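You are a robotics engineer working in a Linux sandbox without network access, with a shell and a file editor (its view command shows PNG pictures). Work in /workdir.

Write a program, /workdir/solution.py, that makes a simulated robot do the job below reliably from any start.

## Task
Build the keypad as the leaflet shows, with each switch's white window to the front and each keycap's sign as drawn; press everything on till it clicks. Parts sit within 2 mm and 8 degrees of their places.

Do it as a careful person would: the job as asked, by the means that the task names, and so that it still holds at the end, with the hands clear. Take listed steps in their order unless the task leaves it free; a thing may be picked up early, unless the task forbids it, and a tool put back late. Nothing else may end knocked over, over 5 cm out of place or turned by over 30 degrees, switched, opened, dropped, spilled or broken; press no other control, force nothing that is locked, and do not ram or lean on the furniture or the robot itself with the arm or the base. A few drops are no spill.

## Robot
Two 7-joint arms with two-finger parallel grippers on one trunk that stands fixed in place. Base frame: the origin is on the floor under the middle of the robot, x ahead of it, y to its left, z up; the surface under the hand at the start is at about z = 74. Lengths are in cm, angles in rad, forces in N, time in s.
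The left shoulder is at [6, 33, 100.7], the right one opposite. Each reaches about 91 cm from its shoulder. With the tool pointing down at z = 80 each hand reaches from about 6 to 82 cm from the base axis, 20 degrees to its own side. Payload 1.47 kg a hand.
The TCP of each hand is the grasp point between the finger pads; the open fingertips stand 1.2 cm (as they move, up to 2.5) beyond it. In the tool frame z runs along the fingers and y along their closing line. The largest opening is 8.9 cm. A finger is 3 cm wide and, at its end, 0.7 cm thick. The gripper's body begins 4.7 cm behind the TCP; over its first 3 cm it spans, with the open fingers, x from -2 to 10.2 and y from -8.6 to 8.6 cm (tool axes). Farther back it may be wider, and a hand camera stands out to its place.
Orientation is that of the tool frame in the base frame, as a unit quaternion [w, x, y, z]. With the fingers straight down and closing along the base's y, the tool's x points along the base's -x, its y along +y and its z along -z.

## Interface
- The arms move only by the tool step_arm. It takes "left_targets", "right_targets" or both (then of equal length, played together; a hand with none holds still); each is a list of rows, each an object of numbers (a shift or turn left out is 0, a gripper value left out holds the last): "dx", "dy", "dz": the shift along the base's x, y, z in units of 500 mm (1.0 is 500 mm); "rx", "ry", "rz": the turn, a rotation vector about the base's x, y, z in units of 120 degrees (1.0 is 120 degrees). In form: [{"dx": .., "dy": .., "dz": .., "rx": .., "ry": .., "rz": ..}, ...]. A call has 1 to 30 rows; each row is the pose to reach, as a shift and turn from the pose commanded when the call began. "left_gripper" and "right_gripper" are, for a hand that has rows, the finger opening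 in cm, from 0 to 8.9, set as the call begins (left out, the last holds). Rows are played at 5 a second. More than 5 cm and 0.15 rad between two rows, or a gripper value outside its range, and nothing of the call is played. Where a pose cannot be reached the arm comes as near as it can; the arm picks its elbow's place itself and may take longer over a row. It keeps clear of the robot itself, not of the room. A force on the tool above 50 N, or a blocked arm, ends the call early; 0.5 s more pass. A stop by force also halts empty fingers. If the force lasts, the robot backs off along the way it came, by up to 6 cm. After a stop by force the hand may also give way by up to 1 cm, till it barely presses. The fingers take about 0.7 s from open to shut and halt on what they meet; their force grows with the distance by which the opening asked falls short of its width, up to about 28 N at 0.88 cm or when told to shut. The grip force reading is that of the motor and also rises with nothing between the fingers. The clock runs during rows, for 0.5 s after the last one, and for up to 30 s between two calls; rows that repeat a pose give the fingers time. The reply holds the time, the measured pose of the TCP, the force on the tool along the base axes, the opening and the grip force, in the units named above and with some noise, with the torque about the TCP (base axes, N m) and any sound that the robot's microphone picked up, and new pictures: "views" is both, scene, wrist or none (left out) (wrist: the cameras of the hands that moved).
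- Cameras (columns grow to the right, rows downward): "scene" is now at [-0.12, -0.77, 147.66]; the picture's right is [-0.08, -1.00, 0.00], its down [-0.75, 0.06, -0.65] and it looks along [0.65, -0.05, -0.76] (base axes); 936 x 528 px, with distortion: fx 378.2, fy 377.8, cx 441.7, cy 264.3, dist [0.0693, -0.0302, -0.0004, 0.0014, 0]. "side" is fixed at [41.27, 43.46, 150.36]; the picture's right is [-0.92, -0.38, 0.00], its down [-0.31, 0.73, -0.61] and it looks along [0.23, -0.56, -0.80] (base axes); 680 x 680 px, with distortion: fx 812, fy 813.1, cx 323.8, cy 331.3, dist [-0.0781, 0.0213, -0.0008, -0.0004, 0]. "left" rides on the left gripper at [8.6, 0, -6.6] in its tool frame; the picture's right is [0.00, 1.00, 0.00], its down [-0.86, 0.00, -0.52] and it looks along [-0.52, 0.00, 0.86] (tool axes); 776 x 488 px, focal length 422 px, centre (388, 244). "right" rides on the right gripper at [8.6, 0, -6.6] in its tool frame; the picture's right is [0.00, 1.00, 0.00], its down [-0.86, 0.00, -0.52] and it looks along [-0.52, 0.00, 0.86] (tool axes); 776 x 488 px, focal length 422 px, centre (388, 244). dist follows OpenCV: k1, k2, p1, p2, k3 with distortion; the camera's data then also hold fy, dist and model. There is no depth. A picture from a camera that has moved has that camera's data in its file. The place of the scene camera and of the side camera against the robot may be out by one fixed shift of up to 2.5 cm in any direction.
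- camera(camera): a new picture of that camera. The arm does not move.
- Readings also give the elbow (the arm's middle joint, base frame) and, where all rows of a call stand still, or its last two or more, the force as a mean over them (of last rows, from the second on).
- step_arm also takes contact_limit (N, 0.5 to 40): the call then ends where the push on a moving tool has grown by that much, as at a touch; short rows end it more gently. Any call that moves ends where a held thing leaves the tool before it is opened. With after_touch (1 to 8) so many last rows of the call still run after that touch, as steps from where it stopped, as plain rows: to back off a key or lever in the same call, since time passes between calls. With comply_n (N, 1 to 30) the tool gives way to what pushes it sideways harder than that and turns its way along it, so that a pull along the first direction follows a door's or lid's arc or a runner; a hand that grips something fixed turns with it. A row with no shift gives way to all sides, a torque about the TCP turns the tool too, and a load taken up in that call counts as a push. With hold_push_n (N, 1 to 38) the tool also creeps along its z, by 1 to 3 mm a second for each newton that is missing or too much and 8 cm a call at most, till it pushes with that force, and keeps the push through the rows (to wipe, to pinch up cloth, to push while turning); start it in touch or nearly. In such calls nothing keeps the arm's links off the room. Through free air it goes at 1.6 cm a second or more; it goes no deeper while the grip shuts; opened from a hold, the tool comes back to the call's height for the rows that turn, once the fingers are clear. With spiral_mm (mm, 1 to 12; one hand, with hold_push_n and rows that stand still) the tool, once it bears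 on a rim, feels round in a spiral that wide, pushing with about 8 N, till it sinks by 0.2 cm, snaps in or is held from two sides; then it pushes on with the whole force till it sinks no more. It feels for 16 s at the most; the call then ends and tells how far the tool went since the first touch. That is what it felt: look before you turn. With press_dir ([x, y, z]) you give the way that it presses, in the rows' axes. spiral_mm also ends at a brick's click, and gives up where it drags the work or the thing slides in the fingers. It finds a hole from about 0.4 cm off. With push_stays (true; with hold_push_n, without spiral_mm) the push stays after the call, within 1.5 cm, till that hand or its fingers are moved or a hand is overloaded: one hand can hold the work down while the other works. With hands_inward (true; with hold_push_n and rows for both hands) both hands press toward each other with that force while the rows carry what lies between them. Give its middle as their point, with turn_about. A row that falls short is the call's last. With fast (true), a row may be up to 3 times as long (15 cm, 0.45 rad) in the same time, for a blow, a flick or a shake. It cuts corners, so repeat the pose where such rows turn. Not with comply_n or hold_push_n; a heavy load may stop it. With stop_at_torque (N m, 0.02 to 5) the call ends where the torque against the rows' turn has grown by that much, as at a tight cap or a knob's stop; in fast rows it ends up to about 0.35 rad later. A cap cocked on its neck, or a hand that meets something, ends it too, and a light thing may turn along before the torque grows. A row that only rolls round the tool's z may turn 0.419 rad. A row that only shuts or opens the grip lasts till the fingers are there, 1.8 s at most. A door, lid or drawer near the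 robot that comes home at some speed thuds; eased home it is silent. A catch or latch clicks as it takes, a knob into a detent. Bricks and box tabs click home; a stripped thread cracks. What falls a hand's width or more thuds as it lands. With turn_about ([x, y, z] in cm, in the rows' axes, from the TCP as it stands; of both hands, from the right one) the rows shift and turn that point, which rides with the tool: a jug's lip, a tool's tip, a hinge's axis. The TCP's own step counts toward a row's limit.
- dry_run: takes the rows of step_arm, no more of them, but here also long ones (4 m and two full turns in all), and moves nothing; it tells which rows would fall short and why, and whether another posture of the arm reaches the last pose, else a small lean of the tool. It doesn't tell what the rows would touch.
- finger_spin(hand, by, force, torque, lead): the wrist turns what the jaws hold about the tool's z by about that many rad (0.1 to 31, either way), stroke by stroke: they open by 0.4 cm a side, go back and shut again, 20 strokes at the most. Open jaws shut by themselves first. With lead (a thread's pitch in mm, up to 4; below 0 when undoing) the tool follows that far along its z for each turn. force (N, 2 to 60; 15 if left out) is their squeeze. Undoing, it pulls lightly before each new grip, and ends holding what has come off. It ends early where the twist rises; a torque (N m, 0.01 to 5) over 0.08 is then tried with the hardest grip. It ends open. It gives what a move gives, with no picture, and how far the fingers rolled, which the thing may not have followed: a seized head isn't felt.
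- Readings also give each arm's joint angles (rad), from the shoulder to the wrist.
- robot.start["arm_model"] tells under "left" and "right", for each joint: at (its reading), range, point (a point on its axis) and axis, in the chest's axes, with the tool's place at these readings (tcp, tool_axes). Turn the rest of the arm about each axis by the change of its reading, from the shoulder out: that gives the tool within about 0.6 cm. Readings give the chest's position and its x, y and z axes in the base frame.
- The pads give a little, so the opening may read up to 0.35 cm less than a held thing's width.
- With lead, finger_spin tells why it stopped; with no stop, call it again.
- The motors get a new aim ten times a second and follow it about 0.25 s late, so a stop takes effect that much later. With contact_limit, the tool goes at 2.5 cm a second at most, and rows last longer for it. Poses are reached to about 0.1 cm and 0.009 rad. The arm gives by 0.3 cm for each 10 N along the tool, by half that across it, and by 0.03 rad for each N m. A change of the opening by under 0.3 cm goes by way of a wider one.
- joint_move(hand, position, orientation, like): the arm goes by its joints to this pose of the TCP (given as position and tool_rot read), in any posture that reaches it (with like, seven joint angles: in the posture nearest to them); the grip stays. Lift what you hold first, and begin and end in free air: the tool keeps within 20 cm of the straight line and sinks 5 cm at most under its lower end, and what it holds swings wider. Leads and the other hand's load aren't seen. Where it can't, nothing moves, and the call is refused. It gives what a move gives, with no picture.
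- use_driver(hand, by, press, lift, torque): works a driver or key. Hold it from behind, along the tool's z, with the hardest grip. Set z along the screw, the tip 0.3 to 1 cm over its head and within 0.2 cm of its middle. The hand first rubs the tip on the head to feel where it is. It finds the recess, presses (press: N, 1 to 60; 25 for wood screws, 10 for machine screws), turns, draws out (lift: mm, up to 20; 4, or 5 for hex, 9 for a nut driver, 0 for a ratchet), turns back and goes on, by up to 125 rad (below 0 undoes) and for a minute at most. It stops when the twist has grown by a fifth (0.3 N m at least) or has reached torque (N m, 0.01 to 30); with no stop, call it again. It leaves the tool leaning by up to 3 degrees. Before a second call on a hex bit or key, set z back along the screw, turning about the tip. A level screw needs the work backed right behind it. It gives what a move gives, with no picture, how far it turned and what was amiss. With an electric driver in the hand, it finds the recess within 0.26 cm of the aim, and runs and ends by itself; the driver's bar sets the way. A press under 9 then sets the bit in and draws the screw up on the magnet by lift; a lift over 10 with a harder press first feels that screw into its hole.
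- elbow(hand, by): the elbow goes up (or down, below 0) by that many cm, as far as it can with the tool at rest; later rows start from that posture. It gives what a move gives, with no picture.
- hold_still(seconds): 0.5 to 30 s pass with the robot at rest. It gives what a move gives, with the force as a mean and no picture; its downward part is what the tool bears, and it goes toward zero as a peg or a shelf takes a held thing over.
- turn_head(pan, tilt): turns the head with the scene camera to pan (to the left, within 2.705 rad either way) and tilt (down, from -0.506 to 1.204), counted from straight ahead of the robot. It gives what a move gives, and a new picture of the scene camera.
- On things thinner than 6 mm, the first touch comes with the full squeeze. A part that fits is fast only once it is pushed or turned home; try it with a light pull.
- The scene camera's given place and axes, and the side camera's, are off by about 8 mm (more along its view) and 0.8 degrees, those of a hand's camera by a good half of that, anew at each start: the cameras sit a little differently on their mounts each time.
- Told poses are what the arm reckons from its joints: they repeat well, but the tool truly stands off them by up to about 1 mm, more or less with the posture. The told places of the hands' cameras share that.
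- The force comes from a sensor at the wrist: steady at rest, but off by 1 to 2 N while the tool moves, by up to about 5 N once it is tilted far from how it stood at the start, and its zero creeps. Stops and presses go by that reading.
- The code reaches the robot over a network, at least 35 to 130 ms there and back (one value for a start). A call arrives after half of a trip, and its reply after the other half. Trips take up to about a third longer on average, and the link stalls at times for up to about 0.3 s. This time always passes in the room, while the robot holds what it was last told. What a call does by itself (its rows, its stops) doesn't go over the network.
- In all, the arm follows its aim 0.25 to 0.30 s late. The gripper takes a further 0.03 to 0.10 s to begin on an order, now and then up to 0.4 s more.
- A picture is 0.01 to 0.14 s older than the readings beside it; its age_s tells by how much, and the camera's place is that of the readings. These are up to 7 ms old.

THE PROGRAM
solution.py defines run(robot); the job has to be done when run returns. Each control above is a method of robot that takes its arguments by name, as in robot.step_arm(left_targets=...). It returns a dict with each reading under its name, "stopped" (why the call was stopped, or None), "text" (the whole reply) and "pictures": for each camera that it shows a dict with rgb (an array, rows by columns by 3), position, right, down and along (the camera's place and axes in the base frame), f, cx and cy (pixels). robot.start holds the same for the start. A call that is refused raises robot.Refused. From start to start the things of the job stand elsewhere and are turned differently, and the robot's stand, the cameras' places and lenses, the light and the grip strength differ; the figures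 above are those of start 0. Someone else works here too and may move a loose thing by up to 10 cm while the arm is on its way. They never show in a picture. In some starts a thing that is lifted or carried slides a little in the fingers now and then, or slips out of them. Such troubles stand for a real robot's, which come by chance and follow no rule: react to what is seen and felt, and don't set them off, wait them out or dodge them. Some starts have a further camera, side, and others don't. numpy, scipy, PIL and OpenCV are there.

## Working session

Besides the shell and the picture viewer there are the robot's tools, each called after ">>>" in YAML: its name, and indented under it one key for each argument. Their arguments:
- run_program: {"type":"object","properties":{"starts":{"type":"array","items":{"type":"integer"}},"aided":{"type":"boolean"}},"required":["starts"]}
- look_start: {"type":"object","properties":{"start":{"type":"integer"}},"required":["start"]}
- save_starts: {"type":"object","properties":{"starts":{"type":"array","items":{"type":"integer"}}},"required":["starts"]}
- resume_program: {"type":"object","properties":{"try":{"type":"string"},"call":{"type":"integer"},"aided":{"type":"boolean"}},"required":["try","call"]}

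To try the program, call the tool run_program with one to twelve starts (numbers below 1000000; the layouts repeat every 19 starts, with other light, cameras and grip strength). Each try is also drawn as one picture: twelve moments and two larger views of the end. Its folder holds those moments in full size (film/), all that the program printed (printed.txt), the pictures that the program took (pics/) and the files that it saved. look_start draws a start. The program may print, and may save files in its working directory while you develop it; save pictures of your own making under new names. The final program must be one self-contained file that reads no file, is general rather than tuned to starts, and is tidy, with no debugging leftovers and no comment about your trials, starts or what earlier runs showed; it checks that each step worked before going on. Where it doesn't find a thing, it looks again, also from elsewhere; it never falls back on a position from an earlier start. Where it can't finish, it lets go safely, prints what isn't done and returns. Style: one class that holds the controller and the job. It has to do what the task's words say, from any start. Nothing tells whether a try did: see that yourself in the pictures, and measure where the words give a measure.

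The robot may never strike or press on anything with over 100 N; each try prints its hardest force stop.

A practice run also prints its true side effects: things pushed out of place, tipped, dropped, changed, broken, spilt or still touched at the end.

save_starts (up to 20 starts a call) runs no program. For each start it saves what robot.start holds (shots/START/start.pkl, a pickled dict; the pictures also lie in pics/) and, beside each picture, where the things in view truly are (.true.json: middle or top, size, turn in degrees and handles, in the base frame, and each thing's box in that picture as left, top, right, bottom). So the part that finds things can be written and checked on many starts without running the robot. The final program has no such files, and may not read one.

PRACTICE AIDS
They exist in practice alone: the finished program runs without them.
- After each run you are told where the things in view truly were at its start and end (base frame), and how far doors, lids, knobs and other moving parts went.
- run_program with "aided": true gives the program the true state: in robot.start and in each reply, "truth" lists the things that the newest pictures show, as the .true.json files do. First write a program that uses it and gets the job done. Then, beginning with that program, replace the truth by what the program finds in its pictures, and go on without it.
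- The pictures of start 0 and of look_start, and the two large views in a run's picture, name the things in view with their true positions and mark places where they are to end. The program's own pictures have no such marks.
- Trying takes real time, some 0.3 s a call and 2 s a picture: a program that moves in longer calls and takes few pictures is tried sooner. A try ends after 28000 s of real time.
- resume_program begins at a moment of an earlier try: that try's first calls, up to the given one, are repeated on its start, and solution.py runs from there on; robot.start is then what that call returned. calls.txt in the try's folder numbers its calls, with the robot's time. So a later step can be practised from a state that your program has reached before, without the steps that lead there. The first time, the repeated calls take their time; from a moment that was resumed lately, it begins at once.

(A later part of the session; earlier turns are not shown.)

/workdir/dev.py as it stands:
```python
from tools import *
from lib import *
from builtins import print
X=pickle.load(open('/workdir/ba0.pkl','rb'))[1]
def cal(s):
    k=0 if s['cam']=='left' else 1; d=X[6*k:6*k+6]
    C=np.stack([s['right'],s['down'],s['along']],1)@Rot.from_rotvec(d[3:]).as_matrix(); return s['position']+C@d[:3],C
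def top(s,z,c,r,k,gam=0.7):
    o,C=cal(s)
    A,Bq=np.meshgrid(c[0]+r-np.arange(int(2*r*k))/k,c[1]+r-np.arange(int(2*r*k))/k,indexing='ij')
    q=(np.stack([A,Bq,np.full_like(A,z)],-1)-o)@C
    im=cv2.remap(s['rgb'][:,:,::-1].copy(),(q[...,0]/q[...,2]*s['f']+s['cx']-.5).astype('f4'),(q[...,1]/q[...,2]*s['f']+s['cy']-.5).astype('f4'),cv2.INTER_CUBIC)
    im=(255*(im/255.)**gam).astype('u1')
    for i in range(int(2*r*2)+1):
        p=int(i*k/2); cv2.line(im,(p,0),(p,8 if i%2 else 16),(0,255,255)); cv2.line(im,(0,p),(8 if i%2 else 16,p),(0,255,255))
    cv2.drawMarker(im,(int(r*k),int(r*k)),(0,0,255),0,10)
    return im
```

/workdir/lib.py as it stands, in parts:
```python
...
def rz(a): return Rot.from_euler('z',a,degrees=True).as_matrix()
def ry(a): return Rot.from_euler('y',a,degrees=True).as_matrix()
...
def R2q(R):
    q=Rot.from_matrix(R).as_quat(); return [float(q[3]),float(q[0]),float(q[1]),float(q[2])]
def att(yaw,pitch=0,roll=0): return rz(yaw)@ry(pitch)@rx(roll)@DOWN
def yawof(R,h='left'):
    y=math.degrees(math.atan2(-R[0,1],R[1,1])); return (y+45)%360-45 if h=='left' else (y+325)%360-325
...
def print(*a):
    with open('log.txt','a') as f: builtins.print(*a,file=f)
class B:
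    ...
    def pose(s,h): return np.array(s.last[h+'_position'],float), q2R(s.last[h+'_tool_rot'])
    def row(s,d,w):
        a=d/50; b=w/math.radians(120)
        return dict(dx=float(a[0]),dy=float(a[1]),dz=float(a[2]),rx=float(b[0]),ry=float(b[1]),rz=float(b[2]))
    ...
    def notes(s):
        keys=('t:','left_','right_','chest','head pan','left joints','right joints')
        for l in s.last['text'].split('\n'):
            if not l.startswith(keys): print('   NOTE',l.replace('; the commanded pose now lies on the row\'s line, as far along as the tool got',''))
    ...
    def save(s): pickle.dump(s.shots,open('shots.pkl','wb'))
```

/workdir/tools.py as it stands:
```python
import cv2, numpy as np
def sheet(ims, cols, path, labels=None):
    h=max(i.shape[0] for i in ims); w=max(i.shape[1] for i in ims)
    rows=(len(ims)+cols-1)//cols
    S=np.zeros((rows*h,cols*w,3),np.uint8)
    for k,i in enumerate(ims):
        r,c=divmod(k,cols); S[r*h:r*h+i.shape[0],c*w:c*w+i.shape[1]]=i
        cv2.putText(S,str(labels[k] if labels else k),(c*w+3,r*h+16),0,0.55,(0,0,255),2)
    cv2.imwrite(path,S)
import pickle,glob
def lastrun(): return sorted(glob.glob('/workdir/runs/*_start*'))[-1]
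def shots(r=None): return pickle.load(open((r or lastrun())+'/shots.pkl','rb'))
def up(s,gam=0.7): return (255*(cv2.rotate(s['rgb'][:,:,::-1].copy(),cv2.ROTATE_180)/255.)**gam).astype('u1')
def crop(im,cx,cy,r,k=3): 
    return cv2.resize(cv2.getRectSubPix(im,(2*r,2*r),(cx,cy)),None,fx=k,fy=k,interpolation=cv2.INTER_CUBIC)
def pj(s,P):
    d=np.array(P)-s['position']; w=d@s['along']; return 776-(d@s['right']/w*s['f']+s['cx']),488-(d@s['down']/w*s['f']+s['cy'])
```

View /workdir/v/a.png

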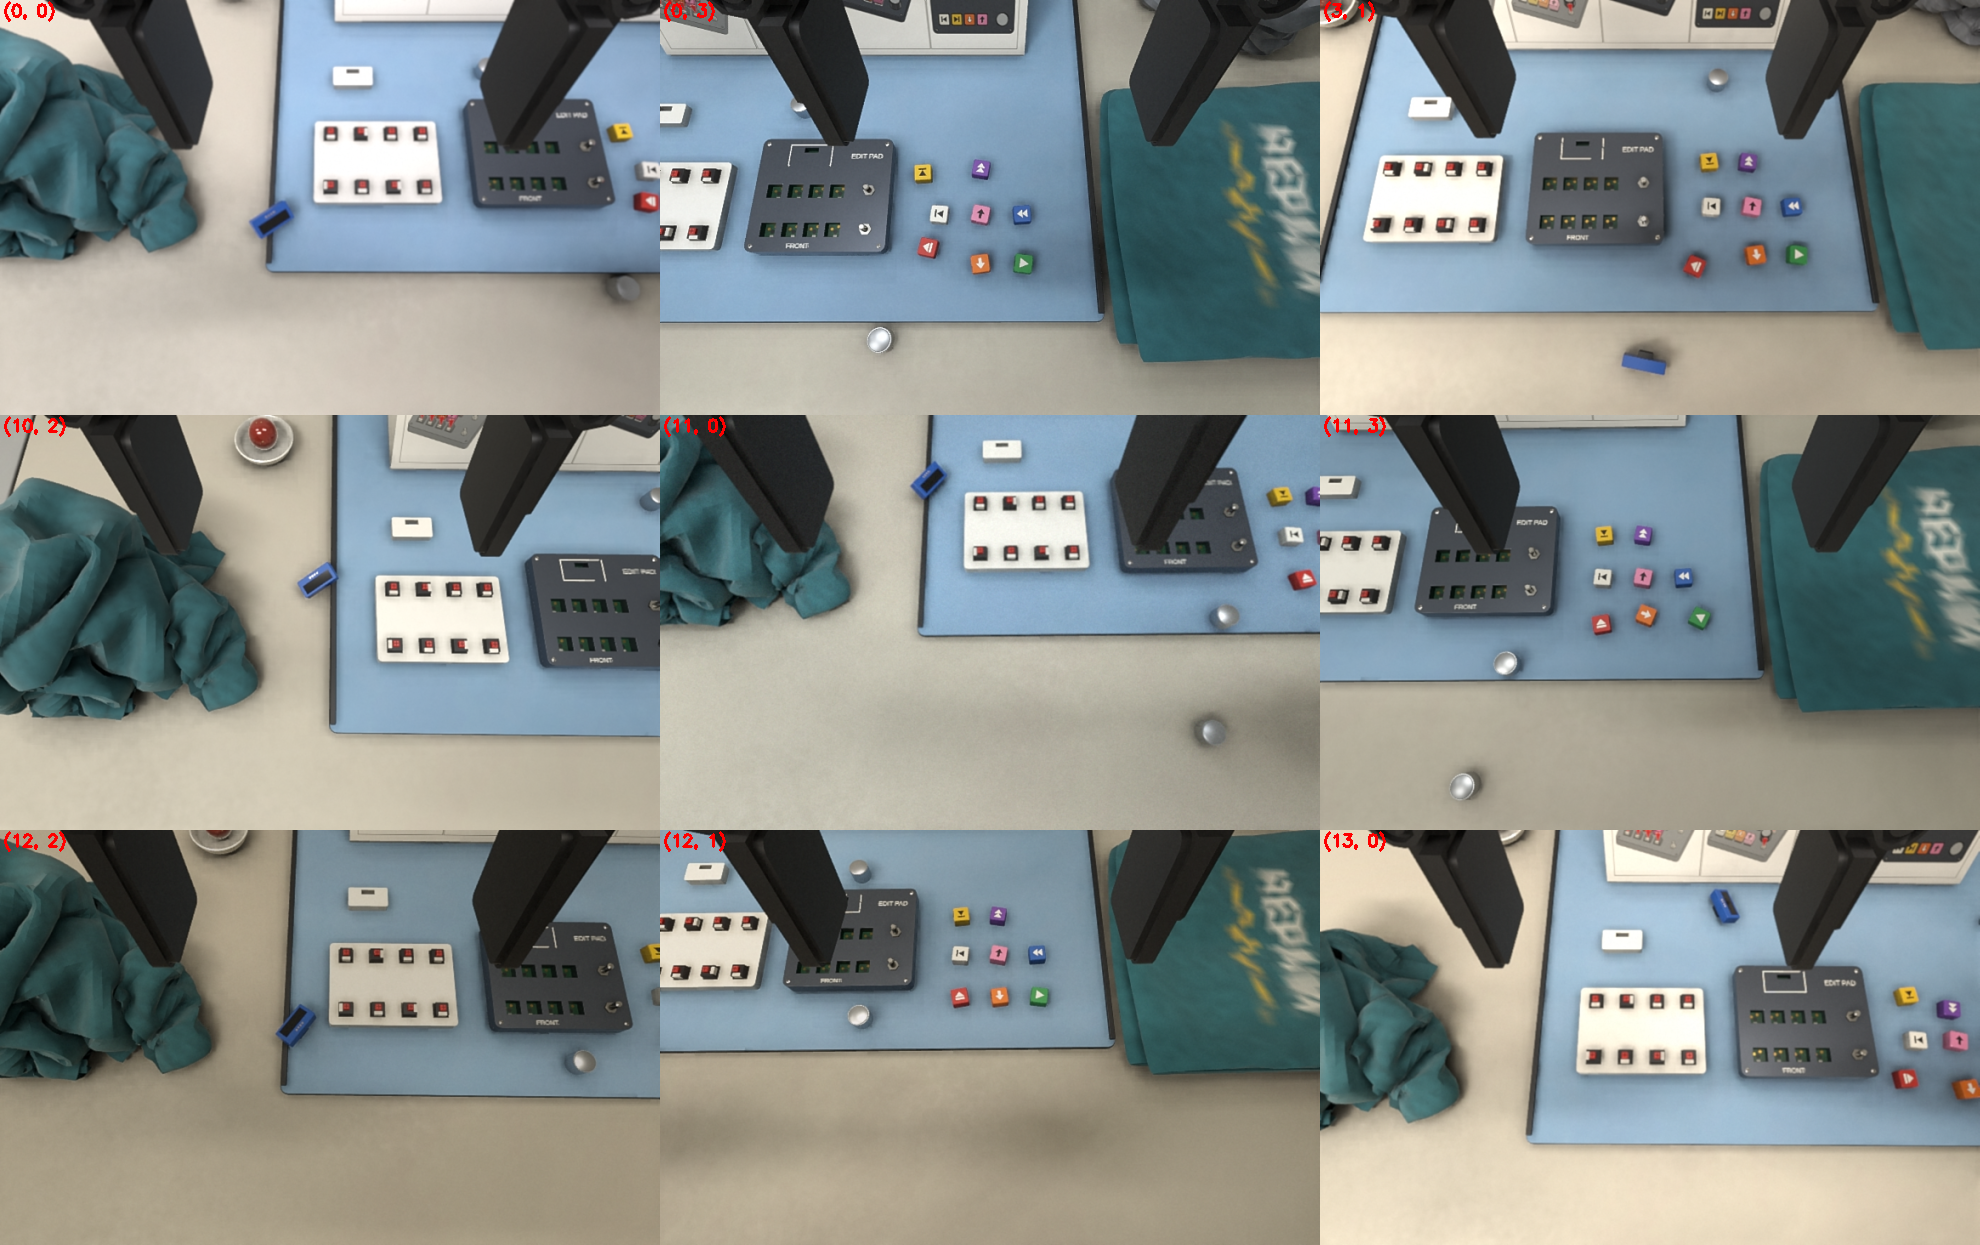

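```bash
cd /workdir; cat > solution.py <<'E'
import sys,os,time
sys.path.insert(0,'/workdir')
from lib import *
from lib import print
def both(b,T,step=4.5,hold=1,**kw):
    rows={}; P={}
    for h,(p,R) in T.items():
        p0,R0=b.pose(h); y0,y1=yawof(R0,h),yawof(R,h); T0=rz(-y0)@R0; T1=rz(-y1)@R; w=Rot.from_matrix(T1@T0.T).as_rotvec()
        P[h]=(p0,R0,y0,y1,T0,w,np.array(p,float))
    n=max(int(max(np.linalg.norm(p-p0)/step,math.hypot(np.linalg.norm(w),math.radians(y1-y0))/0.135))+1 for (p0,R0,y0,y1,T0,w,p) in P.values())
    for h,(p0,R0,y0,y1,T0,w,p) in P.items():
        rows[h+'_targets']=[b.row((p-p0)*f,Rot.from_matrix(rz(y0+(y1-y0)*f)@Rot.from_rotvec(w*f).as_matrix()@T0@R0.T).as_rotvec()) for f in np.minimum(np.arange(1,n+hold+1),n)/n][:30]
    b.last=b.r.step_arm(**rows,**kw); b.notes()
def run(robot):
    b=B(robot); H=('left','right')
    def pics(tag):
        for h in H:
            r=robot.camera(camera=h); d=dict(r['pictures'][h]); d.update(cam=h,tag=tag,truth=r.get('truth'),read={k:v for k,v in b.last.items() if k not in('pictures','text')}); b.shots.append(d)
    R=att(0,15)
    for h,s in(('left',1),('right',-1)):
        b.last=robot.joint_move(hand=h,position=list(np.array([48,15*s,110])-R@np.array([8.6,0,-6.6])),orientation=R2q(R),like=[0.58,0.4,-0.3,1.36,0.19,1.64,-2.87]); b.notes()
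        print(b.last['t'],b.last[h+'_joint angles'])
    pics('survey')
    tr={(t['name'],tuple(t['centre'])):t for s in b.shots for t in s['truth']}; tr.update({(t['name'],tuple(t['centre'])):t for t in robot.start['truth']})
    sw=sorted([t for t in tr.values() if t['name']=='key switch'],key=lambda t:(t['centre'][0],-t['centre'][1]))[:4]
    caps=sorted([t for t in tr.values() if 'keycap' in t['name']],key=lambda t:t['centre'][1])[:4]
    for k in range(4):
        yc=(caps[k]['yaw']+45)%90-45-(45 if 0 else 0); yc=yc if yc<12 else yc-90
        A={'left':(np.array(sw[k]['centre'])+[0,0,2.57],att(0)),'right':(np.array(caps[k]['centre'])+[0,0,2.25],att(yc))}
        at=lambda d:{h:(A[h][0]+d,A[h][1]) for h in H}
        if k==0:
            both(b,at([-2,0,9])); pics('near')
        both(b,at([0,0,2.5]),left_gripper=2.4,right_gripper=2.8); pics('pre')
        both(b,at([0,0,0]),step=0.6,hold=0)
        both(b,at([0,0,0]),hold=3,left_gripper=0,right_gripper=0); pics('grip')
        both(b,at([0,0,4]),step=1.5,hold=0)
        both(b,at([-6,0,4]),step=2,hold=4)
        both(b,at([0,0,4]),step=2,hold=1); pics('held')
        print(k,caps[k]['name'],b.last['t'],[(b.last[h+'_gripper_width'],b.last[h+'_grasp_force']) for h in H])
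        both(b,at([0,0,0.1]),step=0.6,hold=0,contact_limit=5)
        both(b,{h:b.pose(h) for h in H},hold=2,left_gripper=2.4,right_gripper=2.8)
        both(b,at([0,0,2.5]),hold=0)
    both(b,at([-2,0,9]),left_gripper=8.9,right_gripper=8.9); pics('near')
    b.save()
E
```

```text
(no output)
```

>>> run_program:
  starts: [19,20,21,22,23,24,25,26]
  aided: true

```text
start 19: the program ran to its end; ended at 66 s after 70 calls; force stops 0; side effects: none; picture: runs/008_start19/film.png
truly, at the start (base frame, cm): key switch middle [66.7, 13.5, 75.8], turned -90.0 degrees; key switch middle [66.7, 10.3, 75.8], turned 0.0 degrees; key switch middle [66.7, 7.1, 75.8], turned -90.0 degrees; key switch middle [66.7, 3.9, 75.8], turned -90.0 degrees; key switch middle [60.7, 13.5, 75.8], turned -180.0 degrees; key switch middle [60.7, 10.3, 75.8], turned -90.0 degrees; key switch middle [60.7, 7.1, 75.8], turned 0.0 degrees; key switch middle [60.7, 3.9, 75.8], turned -90.0 degrees; blue screen middle [57.3, 19.5, 75.7], turned -52.0 degrees; blue keycap middle [62.7, -28.2, 75.2], turned -86.0 degrees; green keycap middle [57.7, -28.2, 75.2], turned -98.0 degrees; purple keycap middle [67.7, -24.0, 75.2], turned -10.0 degrees; red keycap middle [59.3, -18.8, 75.2], turned -12.0 degrees; white keycap middle [62.7, -19.8, 75.2], turned -95.0 degrees; yellow keycap middle [67.2, -17.9, 75.2], turned 4.0 degrees; orange keycap middle [57.7, -24.0, 75.2], turned -83.0 degrees
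truly, at the end (base frame, cm): key switch middle [66.7, 13.5, 75.8], turned -90.0 degrees; key switch middle [66.7, 10.3, 75.8], turned 0.0 degrees; key switch middle [66.7, 7.1, 75.8], turned -90.0 degrees; key switch middle [66.7, 3.9, 75.8], turned -90.0 degrees; key switch middle [60.7, 13.5, 75.8], turned -180.0 degrees; key switch middle [60.7, 10.3, 75.8], turned -90.0 degrees; key switch middle [60.7, 7.1, 75.8], turned 0.0 degrees; key switch middle [60.7, 3.9, 75.8], turned -90.0 degrees; blue screen middle [57.3, 19.5, 75.7], turned -52.0 degrees; blue keycap middle [62.6, -28.2, 75.2], turned -87.0 degrees; green keycap middle [57.6, -28.2, 75.2], turned -98.0 degrees; purple keycap middle [67.7, -24.1, 75.2], turned -11.0 degrees; red keycap middle [59.3, -18.8, 75.2], turned -12.0 degrees; white keycap middle [62.7, -19.8, 75.2], turned -95.0 degrees; yellow keycap middle [67.2, -17.9, 75.2], turned 4.0 degrees; orange keycap middle [57.7, -24.0, 75.2], turned -82.0 degrees

start 20: the program ran to its end; ended at 65 s after 70 calls; force stops 0; side effects: none; picture: runs/008_start20/film.png
truly, at the start (base frame, cm): key switch middle [61.7, 23.5, 75.8], turned -90.0 degrees; key switch middle [61.7, 20.3, 75.8], turned 0.0 degrees; key switch middle [61.7, 17.1, 75.8], turned -90.0 degrees; key switch middle [61.7, 13.9, 75.8], turned -90.0 degrees; key switch middle [55.7, 23.5, 75.8], turned -180.0 degrees; key switch middle [55.7, 20.3, 75.8], turned -90.0 degrees; key switch middle [55.7, 17.1, 75.8], turned 0.0 degrees; key switch middle [55.7, 13.9, 75.8], turned -90.0 degrees; blue screen middle [70.4, 6.8, 75.3], turned 104.0 degrees; blue keycap middle [57.7, -18.2, 75.2], turned -86.0 degrees; green keycap middle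 [54.3, -20.1, 75.2], turned -79.0 degrees; purple keycap middle [62.7, -14.0, 75.2], turned -10.0 degrees; red keycap middle [52.7, -9.8, 75.2], turned -80.0 degrees; white keycap middle [57.7, -9.8, 75.2], turned -95.0 degrees; yellow keycap middle [62.7, -9.8, 75.2], turned -174.0 degrees; orange keycap middle [52.7, -14.0, 75.2], turned -83.0 degrees
truly, at the end (base frame, cm): key switch middle [61.7, 23.5, 75.8], turned -90.0 degrees; key switch middle [61.7, 20.3, 75.8], turned 0.0 degrees; key switch middle [61.7, 17.1, 75.8], turned -90.0 degrees; key switch middle [61.7, 13.9, 75.8], turned -90.0 degrees; key switch middle [55.6, 23.5, 75.8], turned 180.0 degrees; key switch middle [55.7, 20.4, 75.8], turned -90.0 degrees; key switch middle [55.7, 17.2, 75.8], turned 0.0 degrees; key switch middle [55.7, 13.9, 75.8], turned -90.0 degrees; blue screen middle [70.4, 6.8, 75.3], turned 104.0 degrees; blue keycap middle [57.7, -18.2, 75.2], turned -86.0 degrees; green keycap middle [54.3, -20.1, 75.2], turned -78.0 degrees; purple keycap middle [62.7, -14.0, 75.2], turned -10.0 degrees; red keycap middle [52.7, -9.8, 75.2], turned -80.0 degrees; white keycap middle [57.7, -9.8, 75.2], turned -95.0 degrees; yellow keycap middle [62.7, -9.8, 75.2], turned -174.0 degrees; orange keycap middle [52.7, -14.0, 75.2], turned -83.0 degrees

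start 21: the program ran to its end; ended at 65 s after 70 calls; force stops 0; side effects: none; picture: runs/008_start21/film.png
truly, at the start (base frame, cm): key switch middle [61.7, 18.5, 75.8], turned -90.0 degrees; key switch middle [61.7, 15.3, 75.8], turned 0.0 degrees; key switch middle [61.7, 12.1, 75.8], turned -90.0 degrees; key switch middle [61.7, 8.9, 75.8], turned -90.0 degrees; key switch middle [55.7, 18.5, 75.8], turned -180.0 degrees; key switch middle [55.7, 15.3, 75.8], turned -90.0 degrees; key switch middle [55.7, 12.1, 75.8], turned 0.0 degrees; key switch middle [55.7, 8.9, 75.8], turned -90.0 degrees; blue screen middle [55.1, 23.5, 75.5], turned 25.0 degrees; blue keycap middle [58.9, -23.3, 75.2], turned 4.0 degrees; green keycap middle [52.7, -23.2, 75.2], turned -98.0 degrees; purple keycap middle [62.7, -19.0, 75.2], turned -10.0 degrees; red keycap middle [52.7, -14.8, 75.2], turned -80.0 degrees; white keycap middle [57.7, -14.8, 75.2], turned -95.0 degrees; yellow keycap middle [62.7, -14.8, 75.2], turned -174.0 degrees; orange keycap middle [52.7, -19.0, 75.2], turned -83.0 degrees
truly, at the end (base frame, cm): key switch middle [61.7, 18.5, 75.8], turned -90.0 degrees; key switch middle [61.7, 15.3, 75.8], turned 0.0 degrees; key switch middle [61.7, 12.1, 75.8], turned -90.0 degrees; key switch middle [61.7, 8.9, 75.8], turned -90.0 degrees; key switch middle [55.7, 18.5, 75.8], turned 180.0 degrees; key switch middle [55.7, 15.4, 75.8], turned -90.0 degrees; key switch middle [55.7, 12.2, 75.8], turned 0.0 degrees; key switch middle [55.7, 8.9, 75.8], turned -90.0 degrees; blue screen middle [55.1, 23.5, 75.5], turned 25.0 degrees; blue keycap middle [58.9, -23.2, 75.2], turned 4.0 degrees; green keycap middle [52.6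, -23.2, 75.2], turned -98.0 degrees; purple keycap middle [62.7, -19.0, 75.2], turned -10.0 degrees; red keycap middle [52.7, -14.8, 75.2], turned -80.0 degrees; white keycap middle [57.7, -14.8, 75.2], turned -95.0 degrees; yellow keycap middle [62.7, -14.8, 75.2], turned -174.0 degrees; orange keycap middle [52.7, -19.0, 75.2], turned -83.0 degrees

start 22: the program ran to its end; ended at 67 s after 70 calls; force stops 0; side effects: none; picture: runs/008_start22/film.png
truly, at the start (base frame, cm): key switch middle [61.7, 13.5, 75.8], turned -90.0 degrees; key switch middle [61.7, 10.3, 75.8], turned 0.0 degrees; key switch middle [61.7, 7.1, 75.8], turned -90.0 degrees; key switch middle [61.7, 3.9, 75.8], turned -90.0 degrees; key switch middle [55.7, 13.5, 75.8], turned -180.0 degrees; key switch middle [55.7, 10.3, 75.8], turned -90.0 degrees; key switch middle [55.7, 7.1, 75.8], turned 0.0 degrees; key switch middle [55.7, 3.9, 75.8], turned -90.0 degrees; blue screen middle [43.0, -12.9, 75.0], turned -101.0 degrees; blue keycap middle [57.7, -28.2, 75.2], turned -86.0 degrees; green keycap middle [52.7, -28.2, 75.2], turned -98.0 degrees; purple keycap middle [62.7, -24.0, 75.2], turned -10.0 degrees; red keycap middle [51.6, -17.9, 75.2], turned -25.0 degrees; white keycap middle [57.7, -19.8, 75.2], turned -95.0 degrees; yellow keycap middle [62.7, -19.8, 75.2], turned -174.0 degrees; orange keycap middle [52.7, -24.0, 75.2], turned -83.0 degrees
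truly, at the end (base frame, cm): key switch middle [61.7, 13.5, 75.8], turned -90.0 degrees; key switch middle [61.7, 10.3, 75.8], turned 0.0 degrees; key switch middle [61.7, 7.1, 75.8], turned -90.0 degrees; key switch middle [61.7, 3.9, 75.8], turned -90.0 degrees; key switch middle [55.7, 13.5, 75.8], turned 180.0 degrees; key switch middle [55.7, 10.3, 75.8], turned -90.0 degrees; key switch middle [55.7, 7.1, 75.8], turned 0.0 degrees; key switch middle [55.7, 3.9, 75.8], turned -90.0 degrees; blue screen middle [43.0, -12.9, 75.0], turned -101.0 degrees; blue keycap middle [57.7, -28.2, 75.2], turned -86.0 degrees; green keycap middle [52.7, -28.1, 75.2], turned -98.0 degrees; purple keycap middle [62.7, -24.1, 75.2], turned -10.0 degrees; red keycap middle [51.6, -17.9, 75.2], turned -25.0 degrees; white keycap middle [57.7, -19.8, 75.2], turned -95.0 degrees; yellow keycap middle [62.7, -19.8, 75.2], turned -174.0 degrees; orange keycap middle [52.7, -24.0, 75.2], turned -83.0 degrees

start 23: the program ran to its end; ended at 64 s after 70 calls; force stops 0; side effects: none; picture: runs/008_start23/film.png
truly, at the start (base frame, cm): key switch middle [61.7, 18.5, 75.8], turned -90.0 degrees; key switch middle [61.7, 15.3, 75.8], turned 0.0 degrees; key switch middle [61.7, 12.1, 75.8], turned -90.0 degrees; key switch middle [61.7, 8.9, 75.8], turned -90.0 degrees; key switch middle [55.7, 18.5, 75.8], turned -180.0 degrees; key switch middle [55.7, 15.3, 75.8], turned -90.0 degrees; key switch middle [55.7, 12.1, 75.8], turned 0.0 degrees; key switch middle [55.7, 8.9, 75.8], turned -90.0 degrees; blue screen middle [50.5, 12.6, 75.3], turned 25.0 degrees; blue keycap middle [57.7, -23.2, 75.2], turned -86.0 degrees; green keycap middle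 [52.7, -23.2, 75.2], turned -98.0 degrees; purple keycap middle [62.7, -19.0, 75.2], turned -10.0 degrees; red keycap middle [52.7, -14.8, 75.2], turned -80.0 degrees; white keycap middle [56.3, -13.1, 75.2], turned -121.0 degrees; yellow keycap middle [62.7, -14.8, 75.2], turned -174.0 degrees; orange keycap middle [52.7, -19.0, 75.2], turned -83.0 degrees
truly, at the end (base frame, cm): key switch middle [61.7, 18.5, 75.8], turned -90.0 degrees; key switch middle [61.7, 15.3, 75.8], turned 0.0 degrees; key switch middle [61.7, 12.1, 75.8], turned -90.0 degrees; key switch middle [61.7, 8.9, 75.8], turned -90.0 degrees; key switch middle [55.7, 18.5, 75.8], turned 179.0 degrees; key switch middle [55.7, 15.3, 75.8], turned -90.0 degrees; key switch middle [55.7, 12.1, 75.8], turned 0.0 degrees; key switch middle [55.7, 8.9, 75.8], turned -90.0 degrees; blue screen middle [50.5, 12.6, 75.3], turned 25.0 degrees; blue keycap middle [57.7, -23.1, 75.2], turned -85.0 degrees; green keycap middle [52.8, -23.2, 75.2], turned -97.0 degrees; purple keycap middle [62.8, -19.0, 75.2], turned -10.0 degrees; red keycap middle [52.7, -14.8, 75.2], turned -80.0 degrees; white keycap middle [56.3, -13.1, 75.2], turned -121.0 degrees; yellow keycap middle [62.7, -14.8, 75.2], turned -174.0 degrees; orange keycap middle [52.7, -19.1, 75.2], turned -83.0 degrees

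start 24: the program ran to its end; ended at 67 s after 70 calls; force stops 0; side effects: none; picture: runs/008_start24/film.png
truly, at the start (base frame, cm): key switch middle [61.7, 8.5, 75.8], turned -90.0 degrees; key switch middle [61.7, 5.3, 75.8], turned 0.0 degrees; key switch middle [61.7, 2.1, 75.8], turned -90.0 degrees; key switch middle [61.7, -1.1, 75.8], turned -90.0 degrees; key switch middle [55.7, 8.5, 75.8], turned -180.0 degrees; key switch middle [55.7, 5.3, 75.8], turned -90.0 degrees; key switch middle [55.7, 2.1, 75.8], turned 0.0 degrees; key switch middle [55.7, -1.1, 75.8], turned -90.0 degrees; blue screen middle [75.4, 10.3, 75.3], turned -4.0 degrees; blue keycap middle [57.7, -33.2, 75.2], turned -86.0 degrees; green keycap middle [52.7, -33.2, 75.2], turned -98.0 degrees; purple keycap middle [62.7, -29.0, 75.2], turned -10.0 degrees; red keycap middle [53.4, -23.8, 75.2], turned -111.0 degrees; white keycap middle [57.7, -24.8, 75.2], turned -95.0 degrees; yellow keycap middle [62.7, -24.8, 75.2], turned -174.0 degrees; orange keycap middle [52.7, -29.0, 75.2], turned -83.0 degrees
truly, at the end (base frame, cm): key switch middle [61.7, 8.5, 75.8], turned -90.0 degrees; key switch middle [61.7, 5.3, 75.8], turned 0.0 degrees; key switch middle [61.7, 2.1, 75.8], turned -90.0 degrees; key switch middle [61.7, -1.1, 75.8], turned -90.0 degrees; key switch middle [55.7, 8.6, 75.8], turned 180.0 degrees; key switch middle [55.7, 5.3, 75.8], turned -90.0 degrees; key switch middle [55.7, 2.1, 75.8], turned 0.0 degrees; key switch middle [55.7, -1.0, 75.8], turned -90.0 degrees; blue screen middle [75.4, 10.3, 75.3], turned -4.0 degrees; blue keycap middle [57.7, -33.2, 75.2], turned -86.0 degrees; green keycap middle [52.7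, -33.2, 75.2], turned -98.0 degrees; purple keycap middle [62.7, -29.1, 75.2], turned -10.0 degrees; red keycap middle [53.4, -23.8, 75.2], turned -111.0 degrees; white keycap middle [57.7, -24.8, 75.2], turned -95.0 degrees; yellow keycap middle [62.7, -24.8, 75.2], turned -174.0 degrees; orange keycap middle [49.4, -27.5, 75.2], turned -83.0 degrees

start 25: the program ran to its end; ended at 68 s after 70 calls; force stops 0; side effects: none; picture: runs/008_start25/film.png
truly, at the start (base frame, cm): key switch middle [66.7, 23.5, 75.8], turned -90.0 degrees; key switch middle [66.7, 20.3, 75.8], turned 0.0 degrees; key switch middle [66.7, 17.1, 75.8], turned -90.0 degrees; key switch middle [66.7, 13.9, 75.8], turned -90.0 degrees; key switch middle [60.7, 23.5, 75.8], turned -180.0 degrees; key switch middle [60.7, 20.3, 75.8], turned -90.0 degrees; key switch middle [60.7, 17.1, 75.8], turned 0.0 degrees; key switch middle [60.7, 13.9, 75.8], turned -90.0 degrees; blue screen middle [54.8, 6.3, 75.3], turned -178.0 degrees; blue keycap middle [62.7, -18.2, 75.2], turned -86.0 degrees; green keycap middle [56.6, -17.9, 75.2], turned -112.0 degrees; purple keycap middle [67.7, -14.0, 75.2], turned -10.0 degrees; red keycap middle [57.6, -7.9, 75.2], turned 82.0 degrees; white keycap middle [62.7, -9.8, 75.2], turned -95.0 degrees; yellow keycap middle [66.4, -9.0, 75.2], turned -71.0 degrees; orange keycap middle [57.7, -14.0, 75.2], turned -83.0 degrees
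truly, at the end (base frame, cm): key switch middle [66.7, 23.5, 75.8], turned -90.0 degrees; key switch middle [66.7, 20.3, 75.8], turned 0.0 degrees; key switch middle [66.7, 17.1, 75.8], turned -90.0 degrees; key switch middle [66.7, 13.9, 75.8], turned -90.0 degrees; key switch middle [60.6, 23.6, 75.8], turned -180.0 degrees; key switch middle [60.7, 20.3, 75.8], turned -90.0 degrees; key switch middle [60.7, 17.1, 75.8], turned 0.0 degrees; key switch middle [60.7, 14.0, 75.8], turned -90.0 degrees; blue screen middle [54.8, 6.3, 75.3], turned -178.0 degrees; blue keycap middle [62.7, -18.3, 75.2], turned -86.0 degrees; green keycap middle [56.5, -17.9, 75.2], turned -111.0 degrees; purple keycap middle [67.7, -14.0, 75.2], turned -11.0 degrees; red keycap middle [57.6, -7.9, 75.2], turned 82.0 degrees; white keycap middle [62.7, -9.8, 75.2], turned -95.0 degrees; yellow keycap middle [66.4, -9.0, 75.2], turned -71.0 degrees; orange keycap middle [57.6, -14.0, 75.2], turned -83.0 degrees

start 26: the program ran to its end; ended at 65 s after 70 calls; force stops 0; side effects: none; picture: runs/008_start26/film.png
truly, at the start (base frame, cm): key switch middle [61.7, 18.5, 75.8], turned -90.0 degrees; key switch middle [61.7, 15.3, 75.8], turned 0.0 degrees; key switch middle [61.7, 12.1, 75.8], turned -90.0 degrees; key switch middle [61.7, 8.9, 75.8], turned -90.0 degrees; key switch middle [55.7, 18.5, 75.8], turned -180.0 degrees; key switch middle [55.7, 15.3, 75.8], turned -90.0 degrees; key switch middle [55.7, 12.1, 75.8], turned 0.0 degrees; key switch middle [55.7, 8.9, 75.8], turned -90.0 degrees; blue screen middle [52.8, 19.9, 75.3], turned 84.0 degrees; blue keycap middle [57.7, -23.2, 75.2], turned -86.0 degrees; green keycap middle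 [52.7, -23.2, 75.2], turned -98.0 degrees; purple keycap middle [62.7, -19.0, 75.2], turned -10.0 degrees; red keycap middle [52.7, -14.8, 75.2], turned -80.0 degrees; white keycap middle [57.7, -14.8, 75.2], turned -95.0 degrees; yellow keycap middle [62.7, -14.8, 75.2], turned -174.0 degrees; orange keycap middle [52.7, -19.0, 75.2], turned -83.0 degrees
truly, at the end (base frame, cm): key switch middle [61.7, 18.5, 75.8], turned -90.0 degrees; key switch middle [61.7, 15.3, 75.8], turned 0.0 degrees; key switch middle [61.7, 12.1, 75.8], turned -90.0 degrees; key switch middle [61.7, 8.9, 75.8], turned -90.0 degrees; key switch middle [55.7, 18.5, 75.8], turned 180.0 degrees; key switch middle [55.7, 15.3, 75.8], turned -90.0 degrees; key switch middle [55.7, 12.1, 75.8], turned 0.0 degrees; key switch middle [55.7, 8.9, 75.8], turned -91.0 degrees; blue screen middle [52.8, 19.9, 75.3], turned 84.0 degrees; blue keycap middle [57.7, -23.3, 75.2], turned -86.0 degrees; green keycap middle [52.6, -23.2, 75.2], turned -98.0 degrees; purple keycap middle [62.5, -18.9, 75.2], turned -11.0 degrees; red keycap middle [52.7, -14.8, 75.2], turned -80.0 degrees; white keycap middle [57.7, -14.8, 75.2], turned -95.0 degrees; yellow keycap middle [62.7, -14.8, 75.2], turned -174.0 degrees; orange keycap middle [52.6, -19.0, 75.2], turned -83.0 degrees
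```

```bash
cd /workdir; for d in $(ls -d runs/*|tail -8); do echo $d; cat $d/log.txt | tail -n +3 | cut -c1-200; done
```

```text
runs/008_start19
0 blue keycap 15.8 [(1.4, 27.6), (1.8, 27.9)]
1 green keycap 29.8 [(1.36, 28.3), (1.76, 27.3)]
2 purple keycap 44.7 [(1.4, 28.1), (1.8, 27.8)]
3 orange keycap 59.2 [(1.36, 27.6), (1.76, 28.0)]
   NOTE stopped in row 7 (left hand): the force on the tool changed by as much as was asked
runs/008_start20
0 green keycap 15.6 [(1.4, 28.2), (1.8, 27.7)]
1 blue keycap 29.8 [(1.36, 28.0), (1.77, 27.9)]
2 purple keycap 44.0 [(1.4, 27.5), (1.77, 27.2)]
3 orange keycap 58.5 [(1.36, 27.6), (1.77, 28.0)]
runs/008_start21
0 blue keycap 15.1 [(1.4, 28.5), (1.76, 27.6)]
1 green keycap 30.0 [(1.4, 27.8), (1.76, 27.7)]
2 purple keycap 44.5 [(1.4, 27.9), (1.76, 27.7)]
3 orange keycap 59.3 [(1.36, 27.9), (1.76, 27.9)]
runs/008_start22
0 blue keycap 16.1 [(1.41, 27.6), (1.79, 28.0)]
1 green keycap 30.7 [(1.36, 27.9), (1.76, 28.1)]
2 purple keycap 45.8 [(1.41, 28.0), (1.76, 27.6)]
3 orange keycap 60.7 [(1.36, 27.6), (1.76, 27.6)]
runs/008_start23
0 blue keycap 15.1 [(1.4, 28.2), (1.8, 27.8)]
1 green keycap 28.8 [(1.36, 27.7), (1.8, 28.1)]
   NOTE stopped in row 7 (left hand): the force on the tool changed by as much as was asked
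2 purple keycap 43.3 [(1.4, 27.8), (1.76, 28.1)]
3 orange keycap 57.4 [(1.36, 28.0), (1.76, 27.7)]
   NOTE stopped in row 7 (left hand): the force on the tool changed by as much as was asked
runs/008_start24
0 blue keycap 16.3 [(1.4, 27.8), (1.76, 28.3)]
1 green keycap 30.9 [(1.36, 27.5), (1.79, 27.8)]
2 purple keycap 45.7 [(1.4, 28.0), (1.79, 27.9)]
3 orange keycap 60.4 [(1.36, 27.8), (0.0, 20.6)]
runs/008_start25
0 blue keycap 16.6 [(1.41, 25.9), (1.77, 26.1)]
1 green keycap 31.9 [(1.37, 26.0), (1.81, 25.7)]
2 purple keycap 46.9 [(1.41, 25.8), (1.81, 25.9)]
3 orange keycap 62.0 [(1.37, 26.1), (1.77, 25.3)]
runs/008_start26
0 blue keycap 15.4 [(1.41, 27.9), (1.81, 27.7)]
1 green keycap 29.4 [(1.41, 28.1), (1.78, 28.0)]
   NOTE stopped in row 7 (left hand): the force on the tool changed by as much as was asked
2 purple keycap 44.4 [(1.41, 27.8), (1.78, 27.9)]
   NOTE stopped in row 7 (left hand): the force on the tool changed by as much as was asked
3 orange keycap 58.7 [(1.37, 27.8), (1.78, 27.7)]
   NOTE stopped in row 7 (left hand): the force on the tool changed by as much as was asked
```

```bash
cd /workdir
python3 -c "
from tools import *
for st in range(19,27):
    S=shots(f'runs/008_start{st}'); out=[]
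    for i,s in enumerate(S):
        if s['tag']in('grip','held'):
            p=np.array(s['read'][s['cam']+'_position'])
            t=min(s['truth'],key=lambda t:np.linalg.norm(np.array(t['centre'])-p+[0,0,2.4]))
            d=(np.array(t['centre'])-p).round(1)
            if s['tag']=='grip': G=globals().setdefault('G',{}); G[s['cam']]=d
            else: out.append((s['cam'][0],(d-G[s['cam']]).round(1).tolist(),t['tilt']))
    print(st,[o for o in out if max(map(abs,o[1]))>0.11 or o[2]>1])
S=shots('runs/008_start24')
for s in S:
    if s['cam']=='right': print(s['tag'],s['read']['t'],s['read']['right_position'],[(t['centre'],t['yaw']) for t in s['truth'] if 'orange' in t['name']])
print(open('runs/008_start24/printed.txt').read())
"; head -3 runs/008_start22/log.txt
```

```text
19 [('r', [0.0, 0.0, 0.0], 5), ('r', [-0.1, 0.0, 0.0], 3)]
20 [('r', [0.0, -0.1, -0.1], 2), ('r', [0.0, 0.0, 0.1], 2)]
21 []
22 []
23 [('r', [0.0, 0.0, 0.1], 2), ('r', [-0.0, 0.0, 0.0], 4), ('l', [0.0, -0.0, 0.1], 2)]
24 [('r', [-0.1, -0.1, -4.0], 0)]
25 [('r', [0.1, 0.0, -0.1], 3)]
26 [('l', [0.0, 0.0, 0.1], 2)]
survey 3.7 [54.59, -15.01, 101.38] [([52.7, -29.0, 75.2], -83.0)]
near 5.9 [55.67, -33.22, 86.48] [([52.7, -29.0, 75.2], -83.0)]
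pre 7.4 [57.74, -33.14, 79.9] [([52.7, -29.0, 75.2], -83.0)]
grip 10.7 [57.69, -33.18, 77.48] [([52.7, -29.0, 75.2], -83.0)]
held 16.3 [57.67, -33.2, 81.39] [([52.7, -29.0, 75.2], -83.0)]
pre 22.2 [52.69, -33.25, 79.97] [([52.7, -29.0, 75.2], -83.0)]
grip 25.5 [52.67, -33.23, 77.46] [([52.7, -29.0, 75.2], -83.0)]
held 30.9 [52.67, -33.16, 81.49] [([52.7, -29.0, 75.2], -83.0)]
pre 37.0 [62.78, -29.02, 79.93] [([50.1, -27.5, 75.2], -82.0)]
grip 40.3 [62.77, -28.99, 77.48] [([50.1, -27.5, 75.2], -82.0)]
held 45.7 [62.66, -28.93, 81.43] [([50.1, -27.5, 75.2], -82.0)]
pre 52.0 [52.7, -28.98, 79.92] [([50.1, -27.5, 75.2], -82.0)]
grip 55.4 [52.63, -29.06, 77.48] [([49.4, -27.5, 75.2], -83.0)]
held 60.4 [52.66, -29.03, 81.46] [([49.4, -27.5, 75.2], -83.0)]
near 66.3 [50.72, -28.96, 86.51] [([49.4, -27.5, 75.2], -83.0)]

1.5 [0.513, 0.379, -0.257, 1.395, 0.162, 1.634, -2.885]
3.7 [0.531, 0.382, -0.276, 1.393, 0.164, 1.637, -2.894]
0 blue keycap 16.1 [(1.41, 27.6), (1.79, 28.0)]
```

```bash
cd /workdir
python3 -c "
from dev import *
S=shots('runs/003_start17')
caps=[(57.7,-23.2,-86),(52.7,-23.2,-98),(62.7,-19,-10),(52.7,-14.8,-80),(56.7,-13.4,-160),(62.7,-14.8,-174),(52.7,-19,-83),(57.7,-19,-97)]
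def rect(s,c,R,r,k):
    o,C=cal(s); A,Bq=np.meshgrid(r-np.arange(int(2*r*k))/k,r-np.arange(int(2*r*k))/k,indexing='ij')
    q=(np.stack([A,Bq,0*A],-1)@R.T+c-o)@C
    im=cv2.remap(s['rgb'][:,:,::-1].copy(),(q[...,0]/q[...,2]*s['f']+s['cx']-.5).astype('f4'),(q[...,1]/q[...,2]*s['f']+s['cy']-.5).astype('f4'),cv2.INTER_CUBIC)
    for i in range(int(2*r*10)+1):
        p=int(i*k/10); l=5 if (i-int(r*10))%5 else 14; cv2.line(im,(p,0),(p,l),(0,255,255)); cv2.line(im,(0,p),(l,p),(0,255,255))
    cv2.drawMarker(im,(int(r*k),int(r*k)),(0,0,255),0,10); return im
ims=[rect(S[6],[x,y,75.7],rz(a+90),1.1,150) for x,y,a in caps]
R=rz(9)@ry(-26)
ims+=[rect(S[10],np.array([66.9,11.8,75.3])+R@[0,0,.85],R,2.2,75)]
T=shots('runs/005_start17'); ims+=[rect(T[0],[55.7,15.3,76.35],rz(0),1.1,150)]
sheet(ims,5,'v/a.png')
"
```

```text
(no output)
```

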